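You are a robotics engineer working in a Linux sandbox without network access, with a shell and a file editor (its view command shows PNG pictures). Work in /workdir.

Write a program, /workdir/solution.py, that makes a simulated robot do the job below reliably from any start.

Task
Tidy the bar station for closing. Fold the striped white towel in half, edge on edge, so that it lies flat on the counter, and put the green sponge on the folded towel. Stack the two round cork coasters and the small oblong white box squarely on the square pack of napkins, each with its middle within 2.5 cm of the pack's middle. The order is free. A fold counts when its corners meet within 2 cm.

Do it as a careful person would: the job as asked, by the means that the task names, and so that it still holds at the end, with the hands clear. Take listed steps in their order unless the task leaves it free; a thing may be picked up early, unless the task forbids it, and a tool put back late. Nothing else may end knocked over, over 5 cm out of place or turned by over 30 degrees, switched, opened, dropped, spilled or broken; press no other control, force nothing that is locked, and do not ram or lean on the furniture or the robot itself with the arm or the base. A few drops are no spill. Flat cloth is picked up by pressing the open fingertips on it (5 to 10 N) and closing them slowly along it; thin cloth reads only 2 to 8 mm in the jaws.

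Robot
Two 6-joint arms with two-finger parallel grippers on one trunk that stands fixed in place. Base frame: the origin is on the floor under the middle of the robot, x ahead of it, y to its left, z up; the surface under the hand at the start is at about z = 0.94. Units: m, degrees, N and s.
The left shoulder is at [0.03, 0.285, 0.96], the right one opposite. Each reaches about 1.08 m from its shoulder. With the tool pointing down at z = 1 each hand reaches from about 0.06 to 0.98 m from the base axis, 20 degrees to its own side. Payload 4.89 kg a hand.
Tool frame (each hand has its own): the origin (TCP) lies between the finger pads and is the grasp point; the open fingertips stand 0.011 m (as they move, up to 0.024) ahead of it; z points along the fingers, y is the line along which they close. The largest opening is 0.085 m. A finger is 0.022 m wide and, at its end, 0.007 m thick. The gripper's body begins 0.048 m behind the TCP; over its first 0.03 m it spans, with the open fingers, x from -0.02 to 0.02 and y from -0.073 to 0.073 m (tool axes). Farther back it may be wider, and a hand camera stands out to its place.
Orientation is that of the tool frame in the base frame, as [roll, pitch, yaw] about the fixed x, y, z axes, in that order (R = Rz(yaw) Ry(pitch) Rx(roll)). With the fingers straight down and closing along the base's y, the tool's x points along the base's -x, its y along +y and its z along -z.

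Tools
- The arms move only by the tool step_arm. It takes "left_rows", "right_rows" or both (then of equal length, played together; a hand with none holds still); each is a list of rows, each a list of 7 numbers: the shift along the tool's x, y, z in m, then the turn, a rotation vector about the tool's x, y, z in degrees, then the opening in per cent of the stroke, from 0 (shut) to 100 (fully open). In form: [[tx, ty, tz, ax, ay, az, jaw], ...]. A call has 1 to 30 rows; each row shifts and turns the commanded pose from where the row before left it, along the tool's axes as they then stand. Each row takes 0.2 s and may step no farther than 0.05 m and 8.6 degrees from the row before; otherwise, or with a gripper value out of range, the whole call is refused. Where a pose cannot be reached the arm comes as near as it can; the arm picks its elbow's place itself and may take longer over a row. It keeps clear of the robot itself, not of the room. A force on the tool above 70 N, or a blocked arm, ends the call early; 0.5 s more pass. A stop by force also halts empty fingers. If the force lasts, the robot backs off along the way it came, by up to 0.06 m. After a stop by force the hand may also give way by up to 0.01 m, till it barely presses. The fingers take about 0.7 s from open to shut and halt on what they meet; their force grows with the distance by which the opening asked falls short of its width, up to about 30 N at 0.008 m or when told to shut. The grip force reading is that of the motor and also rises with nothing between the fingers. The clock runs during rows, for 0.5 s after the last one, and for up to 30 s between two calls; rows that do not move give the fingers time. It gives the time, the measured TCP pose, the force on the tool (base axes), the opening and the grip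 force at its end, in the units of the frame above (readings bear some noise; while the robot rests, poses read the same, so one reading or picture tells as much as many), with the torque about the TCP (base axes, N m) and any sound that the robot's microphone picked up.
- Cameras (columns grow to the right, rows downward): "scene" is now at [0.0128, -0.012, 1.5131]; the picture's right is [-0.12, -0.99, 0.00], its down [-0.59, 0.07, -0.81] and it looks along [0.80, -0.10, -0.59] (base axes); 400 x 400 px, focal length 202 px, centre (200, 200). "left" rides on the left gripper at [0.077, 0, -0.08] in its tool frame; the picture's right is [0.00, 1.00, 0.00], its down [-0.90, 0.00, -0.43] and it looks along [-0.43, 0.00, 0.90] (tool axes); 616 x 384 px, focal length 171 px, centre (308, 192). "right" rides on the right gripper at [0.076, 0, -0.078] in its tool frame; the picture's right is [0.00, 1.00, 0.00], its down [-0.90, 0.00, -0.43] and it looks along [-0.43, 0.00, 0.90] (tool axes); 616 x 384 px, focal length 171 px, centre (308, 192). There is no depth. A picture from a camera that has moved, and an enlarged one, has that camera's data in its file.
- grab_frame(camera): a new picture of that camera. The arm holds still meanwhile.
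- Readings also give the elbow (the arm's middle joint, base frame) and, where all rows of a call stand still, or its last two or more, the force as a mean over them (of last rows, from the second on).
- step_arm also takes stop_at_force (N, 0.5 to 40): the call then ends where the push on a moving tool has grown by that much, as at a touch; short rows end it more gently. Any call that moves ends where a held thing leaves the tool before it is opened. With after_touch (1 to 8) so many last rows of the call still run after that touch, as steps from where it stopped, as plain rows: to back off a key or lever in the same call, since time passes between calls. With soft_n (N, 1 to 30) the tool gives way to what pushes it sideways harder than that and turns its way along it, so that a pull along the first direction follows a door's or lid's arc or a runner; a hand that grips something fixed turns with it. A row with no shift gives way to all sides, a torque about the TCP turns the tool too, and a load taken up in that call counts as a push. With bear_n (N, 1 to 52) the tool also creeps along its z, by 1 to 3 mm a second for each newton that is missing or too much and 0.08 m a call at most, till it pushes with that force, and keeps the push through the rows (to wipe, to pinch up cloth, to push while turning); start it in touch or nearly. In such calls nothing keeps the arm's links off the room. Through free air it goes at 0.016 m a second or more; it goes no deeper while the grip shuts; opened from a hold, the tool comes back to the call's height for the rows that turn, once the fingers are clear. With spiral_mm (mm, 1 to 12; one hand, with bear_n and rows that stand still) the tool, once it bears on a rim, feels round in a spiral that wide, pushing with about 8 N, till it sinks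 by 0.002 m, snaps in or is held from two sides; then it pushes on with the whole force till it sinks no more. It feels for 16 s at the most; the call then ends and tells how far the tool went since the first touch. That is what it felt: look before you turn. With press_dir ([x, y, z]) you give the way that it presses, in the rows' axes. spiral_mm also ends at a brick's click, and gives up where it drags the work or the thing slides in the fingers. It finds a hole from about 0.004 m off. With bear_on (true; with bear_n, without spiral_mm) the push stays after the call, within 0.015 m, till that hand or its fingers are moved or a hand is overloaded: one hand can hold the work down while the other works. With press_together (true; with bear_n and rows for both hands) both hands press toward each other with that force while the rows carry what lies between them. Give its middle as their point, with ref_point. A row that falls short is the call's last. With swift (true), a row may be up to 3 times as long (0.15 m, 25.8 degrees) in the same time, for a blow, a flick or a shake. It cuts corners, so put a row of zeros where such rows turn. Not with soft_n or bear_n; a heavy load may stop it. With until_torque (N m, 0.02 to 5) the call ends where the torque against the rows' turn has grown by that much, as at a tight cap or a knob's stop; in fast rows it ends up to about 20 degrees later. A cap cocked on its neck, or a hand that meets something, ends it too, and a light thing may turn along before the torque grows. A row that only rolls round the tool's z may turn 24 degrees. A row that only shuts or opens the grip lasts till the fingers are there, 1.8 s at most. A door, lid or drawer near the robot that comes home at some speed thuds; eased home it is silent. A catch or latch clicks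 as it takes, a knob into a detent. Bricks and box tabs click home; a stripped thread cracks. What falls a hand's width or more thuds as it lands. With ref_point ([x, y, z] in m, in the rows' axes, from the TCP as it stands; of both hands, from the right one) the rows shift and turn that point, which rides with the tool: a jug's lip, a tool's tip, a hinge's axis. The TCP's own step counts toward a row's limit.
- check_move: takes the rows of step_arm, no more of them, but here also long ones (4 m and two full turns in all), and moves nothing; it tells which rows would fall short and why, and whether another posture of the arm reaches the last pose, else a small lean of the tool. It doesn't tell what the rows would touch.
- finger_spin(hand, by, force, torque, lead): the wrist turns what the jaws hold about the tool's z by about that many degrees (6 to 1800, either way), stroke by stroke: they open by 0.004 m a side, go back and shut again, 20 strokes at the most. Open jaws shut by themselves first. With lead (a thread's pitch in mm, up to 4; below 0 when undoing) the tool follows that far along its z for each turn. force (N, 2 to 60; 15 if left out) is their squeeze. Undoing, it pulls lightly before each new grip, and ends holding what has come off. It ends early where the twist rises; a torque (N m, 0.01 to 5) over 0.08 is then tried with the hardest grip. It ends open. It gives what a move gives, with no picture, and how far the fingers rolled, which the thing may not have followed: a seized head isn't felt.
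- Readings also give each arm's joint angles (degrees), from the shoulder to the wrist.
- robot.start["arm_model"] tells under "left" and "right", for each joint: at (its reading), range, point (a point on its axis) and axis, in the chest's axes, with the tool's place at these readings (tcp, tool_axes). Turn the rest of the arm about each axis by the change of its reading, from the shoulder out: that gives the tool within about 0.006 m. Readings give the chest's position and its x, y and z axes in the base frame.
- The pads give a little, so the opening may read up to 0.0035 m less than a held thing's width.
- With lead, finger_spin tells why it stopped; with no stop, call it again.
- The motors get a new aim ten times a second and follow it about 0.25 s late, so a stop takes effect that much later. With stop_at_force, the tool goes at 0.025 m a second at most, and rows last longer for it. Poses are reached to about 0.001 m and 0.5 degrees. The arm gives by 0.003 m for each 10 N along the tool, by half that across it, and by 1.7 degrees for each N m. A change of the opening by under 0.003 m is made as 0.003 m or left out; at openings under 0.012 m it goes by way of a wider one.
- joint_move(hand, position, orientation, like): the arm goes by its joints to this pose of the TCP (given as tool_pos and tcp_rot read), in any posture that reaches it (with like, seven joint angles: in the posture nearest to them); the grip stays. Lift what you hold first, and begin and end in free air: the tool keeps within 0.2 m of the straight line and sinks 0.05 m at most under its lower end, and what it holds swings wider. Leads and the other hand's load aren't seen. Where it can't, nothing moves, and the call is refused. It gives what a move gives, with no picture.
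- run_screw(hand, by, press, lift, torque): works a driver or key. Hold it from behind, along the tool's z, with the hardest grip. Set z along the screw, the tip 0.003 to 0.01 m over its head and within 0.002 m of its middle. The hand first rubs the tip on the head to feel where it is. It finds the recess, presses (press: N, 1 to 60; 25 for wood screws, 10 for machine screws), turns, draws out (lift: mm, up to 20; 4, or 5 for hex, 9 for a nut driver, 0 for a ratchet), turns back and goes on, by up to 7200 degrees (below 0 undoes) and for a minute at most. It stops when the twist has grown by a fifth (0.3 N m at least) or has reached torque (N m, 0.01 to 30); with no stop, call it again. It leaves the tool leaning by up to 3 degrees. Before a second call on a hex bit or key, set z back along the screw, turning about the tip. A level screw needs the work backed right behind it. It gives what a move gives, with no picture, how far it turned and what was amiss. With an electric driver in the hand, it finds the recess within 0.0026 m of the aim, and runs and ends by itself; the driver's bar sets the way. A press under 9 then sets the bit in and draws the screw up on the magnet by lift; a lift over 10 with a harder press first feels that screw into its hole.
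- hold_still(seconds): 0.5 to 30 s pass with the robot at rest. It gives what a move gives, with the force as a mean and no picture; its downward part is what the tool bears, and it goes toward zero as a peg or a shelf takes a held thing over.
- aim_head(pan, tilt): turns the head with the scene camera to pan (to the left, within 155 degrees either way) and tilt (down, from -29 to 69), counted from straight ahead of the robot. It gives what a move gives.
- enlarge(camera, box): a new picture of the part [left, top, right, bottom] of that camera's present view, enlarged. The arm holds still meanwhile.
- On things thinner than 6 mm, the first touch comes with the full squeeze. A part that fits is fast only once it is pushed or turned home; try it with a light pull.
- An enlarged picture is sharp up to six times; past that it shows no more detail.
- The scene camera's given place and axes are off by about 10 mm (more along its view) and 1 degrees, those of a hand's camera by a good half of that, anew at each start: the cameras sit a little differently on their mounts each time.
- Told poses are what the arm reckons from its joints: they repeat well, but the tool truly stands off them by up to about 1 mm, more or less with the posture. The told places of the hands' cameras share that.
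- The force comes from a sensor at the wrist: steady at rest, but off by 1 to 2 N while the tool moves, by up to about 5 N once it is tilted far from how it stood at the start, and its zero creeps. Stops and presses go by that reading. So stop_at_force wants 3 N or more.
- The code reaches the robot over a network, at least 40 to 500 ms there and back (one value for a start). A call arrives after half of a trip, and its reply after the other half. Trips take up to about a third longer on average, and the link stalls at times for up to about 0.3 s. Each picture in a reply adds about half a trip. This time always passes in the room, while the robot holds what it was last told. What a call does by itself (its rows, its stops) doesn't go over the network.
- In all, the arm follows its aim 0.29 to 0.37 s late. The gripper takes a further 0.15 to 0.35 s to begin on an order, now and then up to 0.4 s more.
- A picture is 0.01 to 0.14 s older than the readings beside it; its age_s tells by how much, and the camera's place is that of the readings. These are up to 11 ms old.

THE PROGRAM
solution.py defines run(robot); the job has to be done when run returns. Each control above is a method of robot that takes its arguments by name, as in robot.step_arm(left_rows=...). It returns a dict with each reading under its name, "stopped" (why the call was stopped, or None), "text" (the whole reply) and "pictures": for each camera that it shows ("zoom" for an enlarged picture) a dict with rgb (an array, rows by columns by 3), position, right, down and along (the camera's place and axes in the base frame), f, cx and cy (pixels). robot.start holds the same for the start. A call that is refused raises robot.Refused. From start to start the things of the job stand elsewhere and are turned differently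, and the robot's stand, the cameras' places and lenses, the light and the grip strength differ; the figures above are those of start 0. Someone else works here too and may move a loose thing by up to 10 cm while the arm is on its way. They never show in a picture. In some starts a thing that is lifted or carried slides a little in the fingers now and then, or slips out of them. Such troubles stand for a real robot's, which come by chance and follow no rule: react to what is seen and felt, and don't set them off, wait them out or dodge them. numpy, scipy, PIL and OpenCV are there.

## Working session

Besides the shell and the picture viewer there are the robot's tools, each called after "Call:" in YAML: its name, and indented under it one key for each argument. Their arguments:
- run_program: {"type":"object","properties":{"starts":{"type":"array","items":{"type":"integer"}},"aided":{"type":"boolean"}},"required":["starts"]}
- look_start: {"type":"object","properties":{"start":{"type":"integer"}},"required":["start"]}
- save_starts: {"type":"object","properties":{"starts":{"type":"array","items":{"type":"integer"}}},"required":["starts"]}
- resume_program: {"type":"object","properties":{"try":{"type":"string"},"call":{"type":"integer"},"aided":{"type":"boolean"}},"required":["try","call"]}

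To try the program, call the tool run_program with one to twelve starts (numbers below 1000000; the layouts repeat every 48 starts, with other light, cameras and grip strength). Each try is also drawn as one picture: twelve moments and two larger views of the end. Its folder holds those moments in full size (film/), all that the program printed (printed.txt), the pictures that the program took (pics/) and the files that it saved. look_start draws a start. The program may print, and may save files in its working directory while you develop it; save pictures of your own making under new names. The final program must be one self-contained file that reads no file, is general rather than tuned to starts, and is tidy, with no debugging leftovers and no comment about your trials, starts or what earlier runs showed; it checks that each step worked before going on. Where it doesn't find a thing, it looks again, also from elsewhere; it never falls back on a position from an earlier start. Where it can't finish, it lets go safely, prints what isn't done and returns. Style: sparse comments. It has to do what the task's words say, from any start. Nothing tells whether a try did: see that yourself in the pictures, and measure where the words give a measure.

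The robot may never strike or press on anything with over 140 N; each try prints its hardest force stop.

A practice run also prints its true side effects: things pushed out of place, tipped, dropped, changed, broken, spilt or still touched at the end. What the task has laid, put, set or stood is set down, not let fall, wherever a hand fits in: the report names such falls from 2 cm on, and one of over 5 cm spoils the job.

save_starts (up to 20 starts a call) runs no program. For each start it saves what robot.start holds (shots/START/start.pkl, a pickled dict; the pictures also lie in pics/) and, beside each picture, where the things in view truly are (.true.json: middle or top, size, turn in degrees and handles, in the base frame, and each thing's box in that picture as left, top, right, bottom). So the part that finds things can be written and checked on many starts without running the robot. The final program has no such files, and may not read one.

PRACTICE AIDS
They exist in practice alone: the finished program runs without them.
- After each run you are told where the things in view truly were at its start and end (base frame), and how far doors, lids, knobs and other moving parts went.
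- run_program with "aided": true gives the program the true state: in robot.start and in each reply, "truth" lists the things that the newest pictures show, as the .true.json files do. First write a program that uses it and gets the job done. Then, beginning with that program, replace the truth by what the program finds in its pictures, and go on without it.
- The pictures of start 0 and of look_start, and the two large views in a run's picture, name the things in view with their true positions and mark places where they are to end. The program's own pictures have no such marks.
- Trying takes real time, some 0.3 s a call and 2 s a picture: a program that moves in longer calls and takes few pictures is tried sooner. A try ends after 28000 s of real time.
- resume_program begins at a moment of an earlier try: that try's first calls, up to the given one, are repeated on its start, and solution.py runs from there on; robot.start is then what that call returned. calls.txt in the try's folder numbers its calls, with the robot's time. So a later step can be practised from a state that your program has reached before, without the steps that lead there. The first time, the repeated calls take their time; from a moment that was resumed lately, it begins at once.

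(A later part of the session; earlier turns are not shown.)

View /workdir/runs/084_start346/film.png

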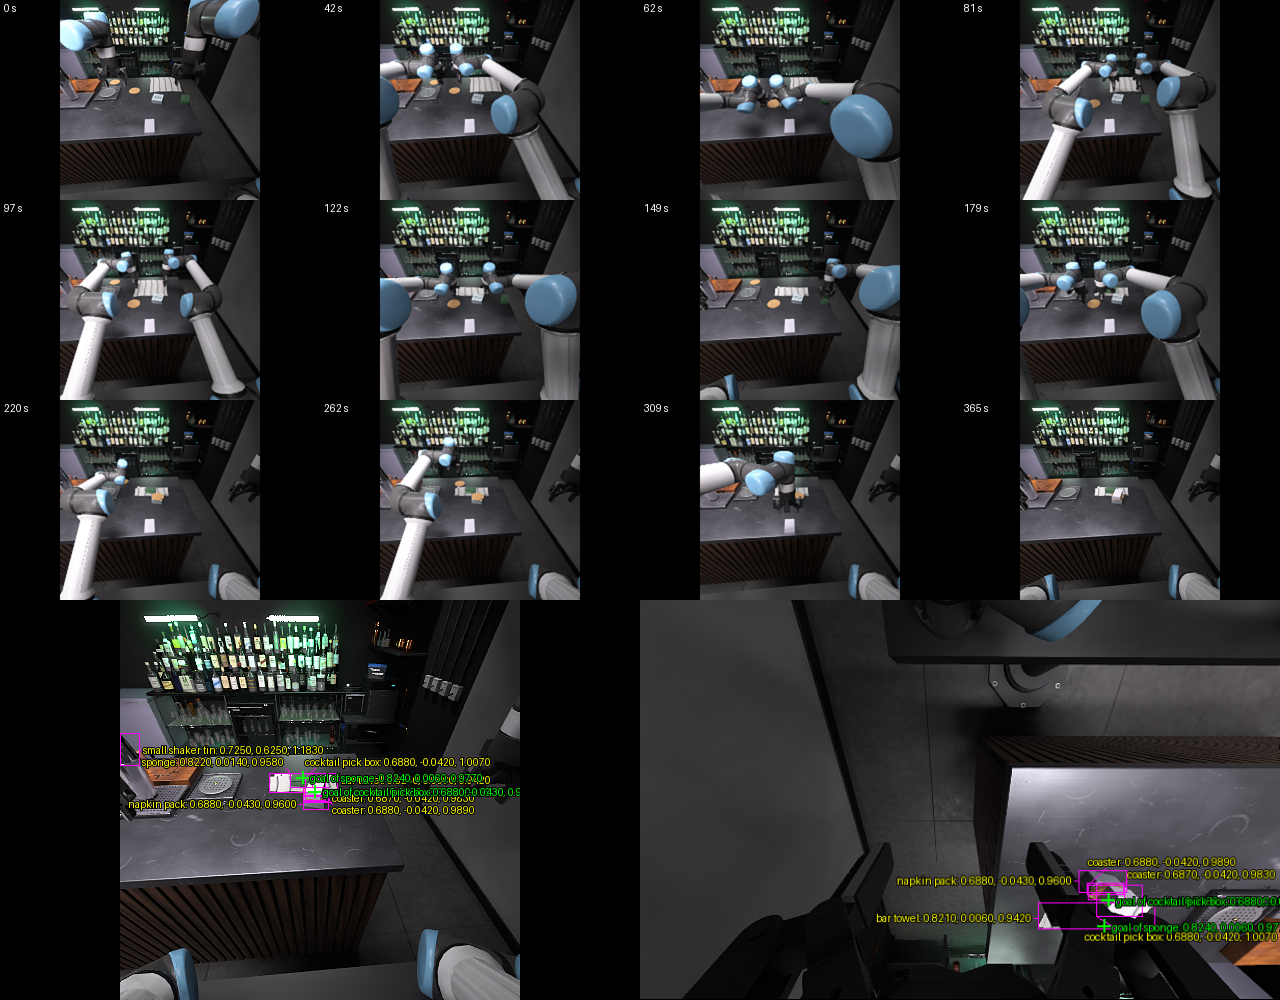

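```bash
cd /workdir; cat runs/084_start346/printed.txt; cat dev/p5_job.py
```

```text
# ---------------------------------------------------------------- the job

NAMES = {"first coaster": "coaster", "second coaster": "coaster", "pack": "pack", "box": "box", "sponge": "sponge"}
# Stations of the left hand as (place, yaw, forward lean); the right hand mirrors them.
SWEEPS = ((((0.5, 0.22, 1.22), 0, 0), ((0.62, 0.24, 1.2), -90, 0), ((0.81, 0.2, 1.14), -60, 22), ((0.75, 0.24, 1.18), 0, 12),
           ((0.62, 0.17, 1.18), 75, 0)),
          (((0.48, 0.32, 1.2), -45, 0), ((0.7, 0.14, 1.14), -20, 5), ((0.9, 0.26, 1.12), -90, 30), ((0.86, 0.14, 1.12), -80, 28)))
SEEN, SURE = 0.46, 0.6
CLAMP = 10
CLOTH = 0.0008


@dataclass
class Load:
    """A thing in the hands, as it and they stood when it was taken, and the clamp force read before that."""
    name: str
    thing: Thing
    hold: dict
    rest: float


class Job:
    def __init__(self, robot):
        self.rig = Rig(robot)
        self.scene, self.things = None, {}
        self.corners, self.whole_towel = None, None
        self.stack, self.load = ["pack"], None
        self.false_alarm = False

    # ------------------------------------------------------------ looking

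    def sweep(self, stations):
        views = []
        for (x, y, z), yaw, lean in stations:
            self.rig.travel({hand: Pose(np.array([x, SIDE[hand] * y, z]), attitude(SIDE[hand] * yaw, (lean, 0))) for hand in HANDS})
            views += self.rig.look()
        return views

    def overlook(self, xy):
        """Views of a place from both hands, well above it."""
        hold = {}
        for hand in HANDS:
            place = np.clip(xy, (0.42, -0.3), (1.05, 0.3)) + (0, SIDE[hand] * 0.13)
            lean = np.interp(norm(place - self.rig.arms[hand].base[:2]), (0.72, 1.02), (0, 33))
            hold[hand] = Pose(at(place - (0.23 * np.tan(np.radians(lean)), 0), COUNTER + 0.23), attitude(-90 * SIDE[hand], (lean, 0)))
        self.rig.travel(self.rig.within(hold))
        return self.rig.look()

    def see_towel(self, views, expected=None):
        others = [thing for thing in self.things.values() if thing.kind not in ("towel", "sponge")]
        outline = cloth_outline(views, others, expected)
        if outline is None:
            return False
        centre, size, yaw = cv2.minAreaRect(outline.astype(np.float32))
        self.things["towel"] = Thing("towel", np.array(centre), yaw, size=(*size, 0.006))
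        self.corners = quadrangle(outline)
        return True

    def identify(self, views, reach, least):
        """Name the best supported finds that do not overlap; gives them with their single fits."""
        self.things.clear()
        allowed = self.things["towel"].outside(AREA.xy) > 0.015 if self.see_towel(views) else np.ones(AREA.xy.shape[:2], bool)
        finds = [refine(views, guess, reach) for kind in SIZE for guess in candidates(views, kind, COUNTER, allowed)]
        marks = []
        for thing, support, fits in sorted(finds, key=lambda find: -find[1]):
            names = [name for name, kind in NAMES.items() if kind == thing.kind and name not in self.things]
            if names and support > least and all(other.outside(thing.xy) > 0.02 for other, _ in marks):
                self.things[names[0]] = thing
                marks.append((thing, fits))
        return marks

    def survey(self):
        cameras, views = list(self.rig.cameras.values()), []
        for stations in SWEEPS:
            views += self.sweep(stations)
            for camera in cameras:
                camera.balance([view for view in views if view.camera is camera])
            marks = self.identify(views, 0.018, 0.42)
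            calibrate(marks, cameras)
            calibrate([(thing, refine(views, thing, 0.014)[2]) for thing, _ in marks], cameras)
            if len(self.identify(views, 0.009, SEEN)) == len(NAMES) and self.see_towel(views):
                self.whole_towel = np.prod(self.things["towel"].size[:2])
                self.scene = Scene(self.rig.arms, self.things, clutter_map(views, self.things.values()))
                return
        raise Trouble("not found: " + ", ".join(name for name in ("towel", *NAMES) if name not in self.things))

    def guesses(self, name, views, radius, any_level):
        """Places where the views may show the thing, on its own level or on any that it can lie on."""
        thing = self.things[name]
        distance = np.linalg.norm(AREA.xy - thing.xy, axis=-1)
        levels = [(thing.foot, distance < (0.04 if thing.kind == "box" and self.aloft(name) else radius))]
        if any_level and name != "pack":
            bases = [self.things[base] for base in ("towel", self.stack[-1]) if base != name]
            levels += [(base.top, (distance < radius) & (base.outside(AREA.xy) < 0)) for base in bases]
            levels += [(COUNTER, distance < radius)] * (thing.foot > COUNTER + 0.002)
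        for foot, allowed in levels:
            for other in self.scene.others(name):
                if other.top > foot + 0.002:
                    allowed &= other.outside(AREA.xy) > 0.015 * (other.kind != "towel")
            if allowed.any():
                yield from candidates(views, thing.kind, foot, allowed)[:3]

    def aloft(self, name):
        return self.things[name].foot > COUNTER + 0.03

    def spot(self, name, views, radius=0.13, any_level=False):
        """Update the thing's place from these views; tells whether they show it."""
        thing = self.things[name]
        found, support, _ = refine(views, thing, 0.012)
        if support < SURE or norm(found.xy - thing.xy) > 0.007:
            finds = [(found, support)] + [refine(views, guess, 0.008)[:2] for guess in self.guesses(name, views, radius, any_level)]
            found, support = max(finds, key=lambda find: find[1] - 0.5 * min(norm(find[0].xy - thing.xy), 0.1))
        if support < SEEN:
            return False
        found = refine(views, found, 0.004)[0]
        self.things[name] = replace(found, yaw=thing.yaw + wrap(found.yaw - thing.yaw, 90 if thing.kind == "pack" else 180))
        if name in self.stack[1:]:
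            shift = found.xy - thing.xy
            if self.aloft(name) and norm(shift) > 0.03:
                self.things.update({below: replace(self.things[below], xy=self.things[below].xy + shift) for below in self.stack[:-1]})
            elif not self.stacked(name, 0.021):
                self.stack.remove(name)
        return True

    def stacked(self, name, tolerance):
        return self.aloft(name) and norm(self.things[name].xy - self.things["pack"].xy) < tolerance

    def find(self, name, hands=()):
        """Look for the thing from where the hands are, then from above, then all over the counter."""
        if hands and self.spot(name, self.rig.look(hands)):
            return
        views = self.overlook(self.things[name].xy)
        if self.spot(name, views, 0.2, True):
            return
        for stations in SWEEPS:
            views += self.sweep(stations)
            if self.spot(name, views, 2, True):
                return
        raise Trouble(f"the {name} is not to be found")

    # ------------------------------------------------------------ the towel

    def find_towel(self):
        for _ in range(3):
            before = self.things["towel"].xy
            if not self.see_towel(self.overlook(before)) and not self.see_towel(self.sweep(SWEEPS[0])):
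                raise Trouble("the towel is not to be found")
            if norm(self.things["towel"].xy - before) < 0.03:
                return

    def towel_share(self):
        """How much of its first area the towel covers."""
        return np.prod(self.things["towel"].size[:2]) / self.whole_towel

    def towel_lies_at(self, corners):
        return np.linalg.norm(corners[:, None] - self.corners, axis=-1).min(axis=1).max() < 0.012

    def hover_over_towel(self, hold):
        """Go above the hold; tells whether the towel still lies as it was seen."""
        before = self.corners
        self.rig.travel(above(hold))
        if self.see_towel(self.rig.look(), self.things["towel"]) and self.towel_lies_at(before):
            return True
        self.find_towel()
        if self.towel_lies_at(before):
            self.rig.travel(above(hold))
        return self.towel_lies_at(before)

    def fold(self):
        for _ in range(8):
            if self.towel_share() < 0.75:
                return
            if hindrance := self.scene.hindrance(self.corners):
                self.bring(*hindrance, ())
            pull = self.scene.pull_plan(self.corners)
            if not self.hover_over_towel(pull[0] if pull else self.scene.pinch_plan(self.corners)):
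                continue
            if pull:
                self.drag(*pull)
            else:
                self.whole_towel *= max(self.towel_share(), 1)
                way = self.scene.lay_plan(self.corners)
                self.pinch(self.scene.pinch_plan(self.corners))
                self.lay(way)
            self.find_towel()
        raise Trouble("the towel would not fold")

    def press_on_cloth(self, hold):
        self.rig.move(backed(hold, 0.05), shifted(hold, 0.02 * UP), step=0.02)
        if self.rig.touch_down(hold, 0.004) > 0.012:
            raise Trouble("something lies on the towel")
        self.rig.play([self.rig.now(hold)] * 3, bear_n=7)

    def drag(self, hold, shift):
        rig = self.rig
        self.press_on_cloth(hold)
        rig.play(rig.path(shifted(rig.now(hold), at(shift)), step=0.012), bear_n=6)
        self.things["towel"] = replace(self.things["towel"], xy=self.things["towel"].xy + shift)
        rig.move(backed(rig.now(hold), 0.06), step=0.02)

    def pinch(self, hold):
        rig = self.rig
        self.press_on_cloth(hold)
        rig.play(rig.path(with_jaw(rig.now(), 0), least=7) + [with_jaw(rig.now(), 0)], bear_n=7)
        rig.move(backed(rig.now(), 0.025), step=0.008)
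        self.check_pinch()

    def check_pinch(self):
        if min(map(self.rig.width, HANDS)) < CLOTH:
            raise Trouble("the towel is not in the fingers")

    def draw(self, *holds):
        """Move the hanging towel. A spare pleat that drops out stops the robot, though the towel is still held."""
        rig = self.rig
        path = [rig.within(hold) for hold in rig.path(*holds, step=0.015)]
        for _ in range(3):
            with suppress(Trouble):
                return rig.follow(path)
            self.check_pinch()
            if "left the tool" not in (rig.state["stopped"] or ""):
                break
            path = path[np.argmin([rig.miss(hold) for hold in path]):]
        raise Trouble("the towel could not be laid down")

    def lay(self, way):
        rig = self.rig
        for hold in way[:2]:
            self.draw(hold)
            self.check_pinch()
        self.draw(*way[2:])
        rig.grip(HANDS, 30)
        self.things["towel"] = replace(self.things["towel"], xy=np.mean([way[k][hand].p[:2] for k in (0, -1) for hand in HANDS], axis=0))
        rig.move(backed(rig.now(), 0.045), step=0.015)
        self.pat(shifted(way[-1], -0.007 * UP))

    def pat(self, ends):
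        """Pat the fold down with shut fingers, at its ends and nearer its middle."""
        self.rig.grip(HANDS, 0)
        for hold in (ends, loosened(ends, -0.055)):
            self.rig.move(shifted(hold, 0.035 * UP), hold, hold, shifted(hold, 0.035 * UP), step=0.012)

    # ------------------------------------------------------------ carrying and pushing

    def bring(self, name, goals, base):
        """Take the thing to one of the goals, by pushes or by a halt on the way where the reach demands it."""
        just_found = False
        for _ in range(14):
            thing = self.things[name]
            plan = self.scene.carrier(name, goals, base)
            direct = plan(thing.xy, FAIR)
            carry = direct or self.scene.relay(name, goals, base)
            push = None if carry else self.scene.push_plan(name, plan)
            if not carry and not push and not (carry := (direct := plan(thing.xy))):
                raise Trouble(f"there is no way to take the {name}")
            hold = shifted(push[0], -PUSH_GAP * at(push[1])) if push else carry[1]
            try:
                self.rig.travel(above(hold if push else loosened(hold)))
                if not self.spot(name, self.rig.look(hold)) and not just_found:
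                    self.find(name)
                    just_found = True
                    continue
                just_found, seen = False, self.things[name]
                hold, moved = carried(hold, thing, seen), norm(seen.xy - thing.xy)
                if moved > 0.015 or abs(seen.yaw - thing.yaw) > 10:
                    continue
                if moved > 0.003 and not np.isfinite(self.scene.cost(hold if push else loosened(hold), ())):
                    continue
                if push:
                    self.push(name, hold, *push[1:])
                else:
                    self.carry(name, hold, carry[2], bool(direct) and base == self.stack)
                    if direct:
                        return
            except Trouble:
                self.scene.barred.append(hold)
                raise
        raise Trouble(f"the {name} would not come to its place")

    def descend(self, hold, clear=0.0):
        self.rig.move(backed(hold, 0.05), least=4)
        if self.rig.feel(shifted(hold, clear * UP)) > 0.003:
            raise Trouble("the fingers met something on their way down")

    def withdraw(self, hands):
        now = self.rig.now(hands)
        self.rig.move(backed(now, 0.025), backed(now, 0.05), above(now), step=0.018)

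    def push(self, name, hold, way, length):
        self.descend(hold)
        end = shifted(hold, at((length + PUSH_GAP) * way))
        self.rig.play(self.rig.path(end, step=0.005), stop_at_force=12)
        self.things[name] = replace(self.things[name], xy=self.things[name].xy + (length - self.rig.miss(end)) * way)
        self.rig.move(shifted(self.rig.now(hold), at(-0.003 * way)), least=2)
        self.withdraw(hold)
        self.find(name, hold)

    def take(self, name, hold):
        rig, thing = self.rig, self.things[name]
        if thing.kind == "coaster":
            self.descend(loosened(hold), 0.003)
            rest = rig.clamp_force()
            if rig.touch_down(loosened(hold), 0.002) > 0.003:
                raise Trouble("the fingers met something on their way down")
            rig.move(loosened(rig.now(), -0.011), least=4)
        else:
            self.descend(loosened(hold))
            hand, = hold
            rig.grip(hold, hold[hand].jaw - 10, 6)
            thing, rest = aligned(thing, hold), 0
        self.load = Load(name, thing, rig.now(hold), rest)
        self.check_hold()

    def held(self):
        """The load where it is now."""
        return borne(self.load.hold, self.load.thing, self.rig.now(self.load.hold))

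    def holding(self):
        rig, load = self.rig, self.load
        if len(load.hold) == 2:
            span = norm(rig.pose("left").p - rig.pose("right").p)
            return span > load.thing.size[0] + 0.015 and rig.clamp_force() - load.rest > 0.25 * CLAMP
        hand, = load.hold
        return rig.state[hand + "_grasp_force"] > 2.5

    def check_hold(self):
        rig, clamped = self.rig, len(self.load.hold) == 2
        if clamped and not self.holding():
            rig.move(loosened(rig.now(), -0.002))
        if clamped and self.holding() and rig.clamp_force() - self.load.rest < 0.8 * CLAMP:
            rig.play([rig.now()] * 5, bear_n=CLAMP, press_together=True)
        if not self.holding():
            raise Trouble(f"the {self.load.name} is not in the fingers")

    def ferry(self, goal):
        """Move the load, low over what stands between, to above the goal. A clamp slackens on the way, so it goes in legs."""
        rig, start, hands = self.rig, self.held(), self.load.hold
        shift, turn = goal.xy - start.xy, self.scene.turn(rig.now(hands), start, goal)
        count = int(max(norm(shift) / 0.018, abs(turn) / (2 if len(hands) == 2 else 7))) + 1
        stages = [replace(start, xy=start.xy + t * shift, yaw=start.yaw + t * turn) for t in np.linspace(0, 1, count + 1)]
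        others, lift = self.scene.others(self.load.name), [shifted(rig.now(hands), 0.004 * UP)]
        for leg in np.array_split(stages, count // 6 + 1 if len(hands) == 2 else 1):
            holds = [self.scene.raised(carried(rig.now(hands), self.held(), stage), stage, others) for stage in leg]
            rig.follow(rig.path(*lift, *holds, step=0.02))
            self.check_hold()
            lift = []

    def set_down(self, goal):
        rig, hands = self.rig, self.load.hold
        for _ in range(3):
            rig.feel(shifted(rig.now(hands), UP * (goal.foot - 0.011 - self.held().foot)), 3 + len(hands) / 2)
            if self.held().foot < goal.foot + 0.008:
                break
        if not rig.state["stopped"] and goal.foot > COUNTER + 0.02:
            raise Trouble(f"nothing bears the {self.load.name}")
        if self.held().foot > goal.foot + 0.02:
            raise Trouble(f"something is in the way of the {self.load.name}")
        self.release(goal.foot)

    def release(self, foot):
        rig, hands, thing = self.rig, self.load.hold, self.held()
        self.things[self.load.name], self.load = replace(thing, foot=foot, yaw=thing.yaw * (len(hands) == 1)), None
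        if len(hands) == 2:
            rig.move(shifted(loosened(rig.now(), 0.003), 0.002 * UP), shifted(loosened(rig.now(), 0.011), 0.004 * UP), least=2)
        else:
            rig.grip(hands, 100)
        self.withdraw(hands)

    def put_back(self):
        self.ferry(self.load.thing)
        self.set_down(self.load.thing)

    def stack_has_moved(self):
        """Whether the pack fails to show under the load; after a false alarm it is trusted once."""
        if self.false_alarm:
            return False
        views = self.rig.look(self.load.hold)
        for view, cover in itertools.product(views, [self.held()] + [self.things[name] for name in self.stack[1:]]):
            view.hide_thing(cover)
        return wall_support(views, self.things["pack"]) < 0.47

    def carry(self, name, hold, goal, onto_stack):
        self.take(name, hold)
        self.ferry(goal)
        if onto_stack and self.stack_has_moved():
            top, before = self.stack[-1], self.things[self.stack[-1]].xy
            self.put_back()
            self.find(top)
            self.false_alarm = norm(self.things[top].xy - before) < 0.008
        else:
            self.set_down(goal)
            self.false_alarm = False
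        self.find(name, hold)

    # ------------------------------------------------------------ the sponge and the stack

    def sponge_on_towel(self):
        return self.towel_share() < 0.75 and self.things["towel"].outside(self.things["sponge"].xy) < -0.045

    def lay_sponge(self):
        for _ in range(3):
            if self.towel_share() >= 0.75 or self.sponge_on_towel():
                return
            towel = self.things["towel"]
            yaw = towel.yaw + 90 * (towel.size[1] > towel.size[0])
            goals = [(abs(wrap(turn, 180)) / 100, Thing("sponge", towel.xy, yaw + turn, towel.top)) for turn in range(-180, 180, 15)]
            self.bring("sponge", goals, ["towel"])
        raise Trouble("the sponge would not stay on the towel")

    def unstacked(self):
        return [name for name in NAMES if name != "sponge" and name not in self.stack]

    def stack_goals(self, name):
        pack, foot = self.things["pack"], self.things[self.stack[-1]].top
        if name == "box":
            return [((skew / 12) ** 2, Thing("box", pack.xy, pack.yaw + side + skew, foot))
                    for skew in (0, 8, -8, 16, -16) for side in (0, 90, 180, 270)]
        return [(0, Thing("coaster", pack.xy, turn, foot)) for turn in sorted(range(-50, 51, 10), key=abs)]

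    def pile(self):
        for _ in range(9):
            if not self.unstacked():
                return
            if not any(map(self.aloft, self.unstacked())):
                self.find(self.stack[-1])
            name = min(self.unstacked(), key=lambda n: (not self.aloft(n), n == "box", norm(self.things[n].xy - self.things["pack"].xy)))
            if not self.stacked(name, 0.015):
                self.bring(name, self.stack_goals(name), self.stack)
            if self.stacked(name, 0.015):
                self.stack.append(name)
        raise Trouble("the stack would not come together")

    # ------------------------------------------------------------ checks and recovery

    def review(self):
        """Look the whole counter over, so that what has left its place is known to be undone."""
        views, before = self.sweep(SWEEPS[0]), self.things["towel"].xy
        if self.see_towel(views) and norm(self.things["towel"].xy - before) > 0.02:
            self.find_towel()
        for name in ("sponge", self.stack[-1]):
            if not self.spot(name, views, 2, True):
                self.find(name)
        free = np.min([thing.outside(AREA.xy) for thing in self.things.values()], axis=0) > 0.035
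        for guess in candidates(views, "coaster", COUNTER, free):
            stray, support, _ = refine(views, guess, 0.008)
            if support > SURE and (coasters := [name for name in self.stack if NAMES[name] == "coaster"]):
                self.things[coasters[-1]] = stray
                self.stack.remove(coasters[-1])

    def undone(self):
        if not self.scene:
            return ["the things were not all found, so nothing was tidied"]
        return (["the towel is not folded edge on edge"] * int(not 0.44 < self.towel_share() < 0.61)
                + ["the sponge is not on the folded towel"] * int(not self.sponge_on_towel())
                + [f"the {name} is not on the pack of napkins" for name in self.unstacked()])

    def let_go(self):
        """Put down what is held, where it was taken, bring the hands up and see where it lies."""
        rig, load = self.rig, self.load
        if load and self.holding():
            with suppress(Trouble):
                self.put_back()
        if self.load:
            with suppress(Trouble):
                self.release(COUNTER)
        for hand in HANDS:
            if rig.jaw[hand] == 0 and rig.width(hand) > CLOTH:
                with suppress(Trouble):
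                    rig.feel({hand: rig.pose(hand).shifted(UP * (COUNTER + 0.015 - rig.pose(hand).lowest))})
                    rig.grip([hand], 30)
        if low := [hand for hand in HANDS if rig.pose(hand).lowest < COUNTER + 0.09]:
            with suppress(Trouble):
                self.withdraw(low)
        if load:
            with suppress(Trouble):
                self.find(load.name)

    def persist(self, step, tries):
        for _ in range(tries):
            try:
                return step()
            except (Trouble, ArithmeticError, LookupError, ValueError, cv2.error) as trouble:
                print("Trouble:", trouble)
                self.let_go()


def run(robot):
    job = Job(robot)
    job.persist(job.survey, 3)
    for _ in range(2):
        if job.scene and job.undone():
            for step in (job.fold, job.lay_sponge, job.pile, job.review):
                job.persist(step, 4)
    job.persist(lambda: job.rig.travel({}), 2)
    for words in job.undone():
        print("Not done:", words)
```

```bash
cd /workdir; python3 -c "
from PIL import Image
import glob
d='runs/084_start346/pics/'
names=['036_left','037_right','040_left','041_right','052_left','053_right','056_left','057_right','078_left','079_right']
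W,H=616,384
im=Image.new('RGB',(W*2,H*5))
for i,n in enumerate(names):
    im.paste(Image.open(d+n+'.png').convert('RGB'),((i%2)*W,(i//2)*H))
im.save('/tmp/m346.png')
"
```

```text
(no output)
```

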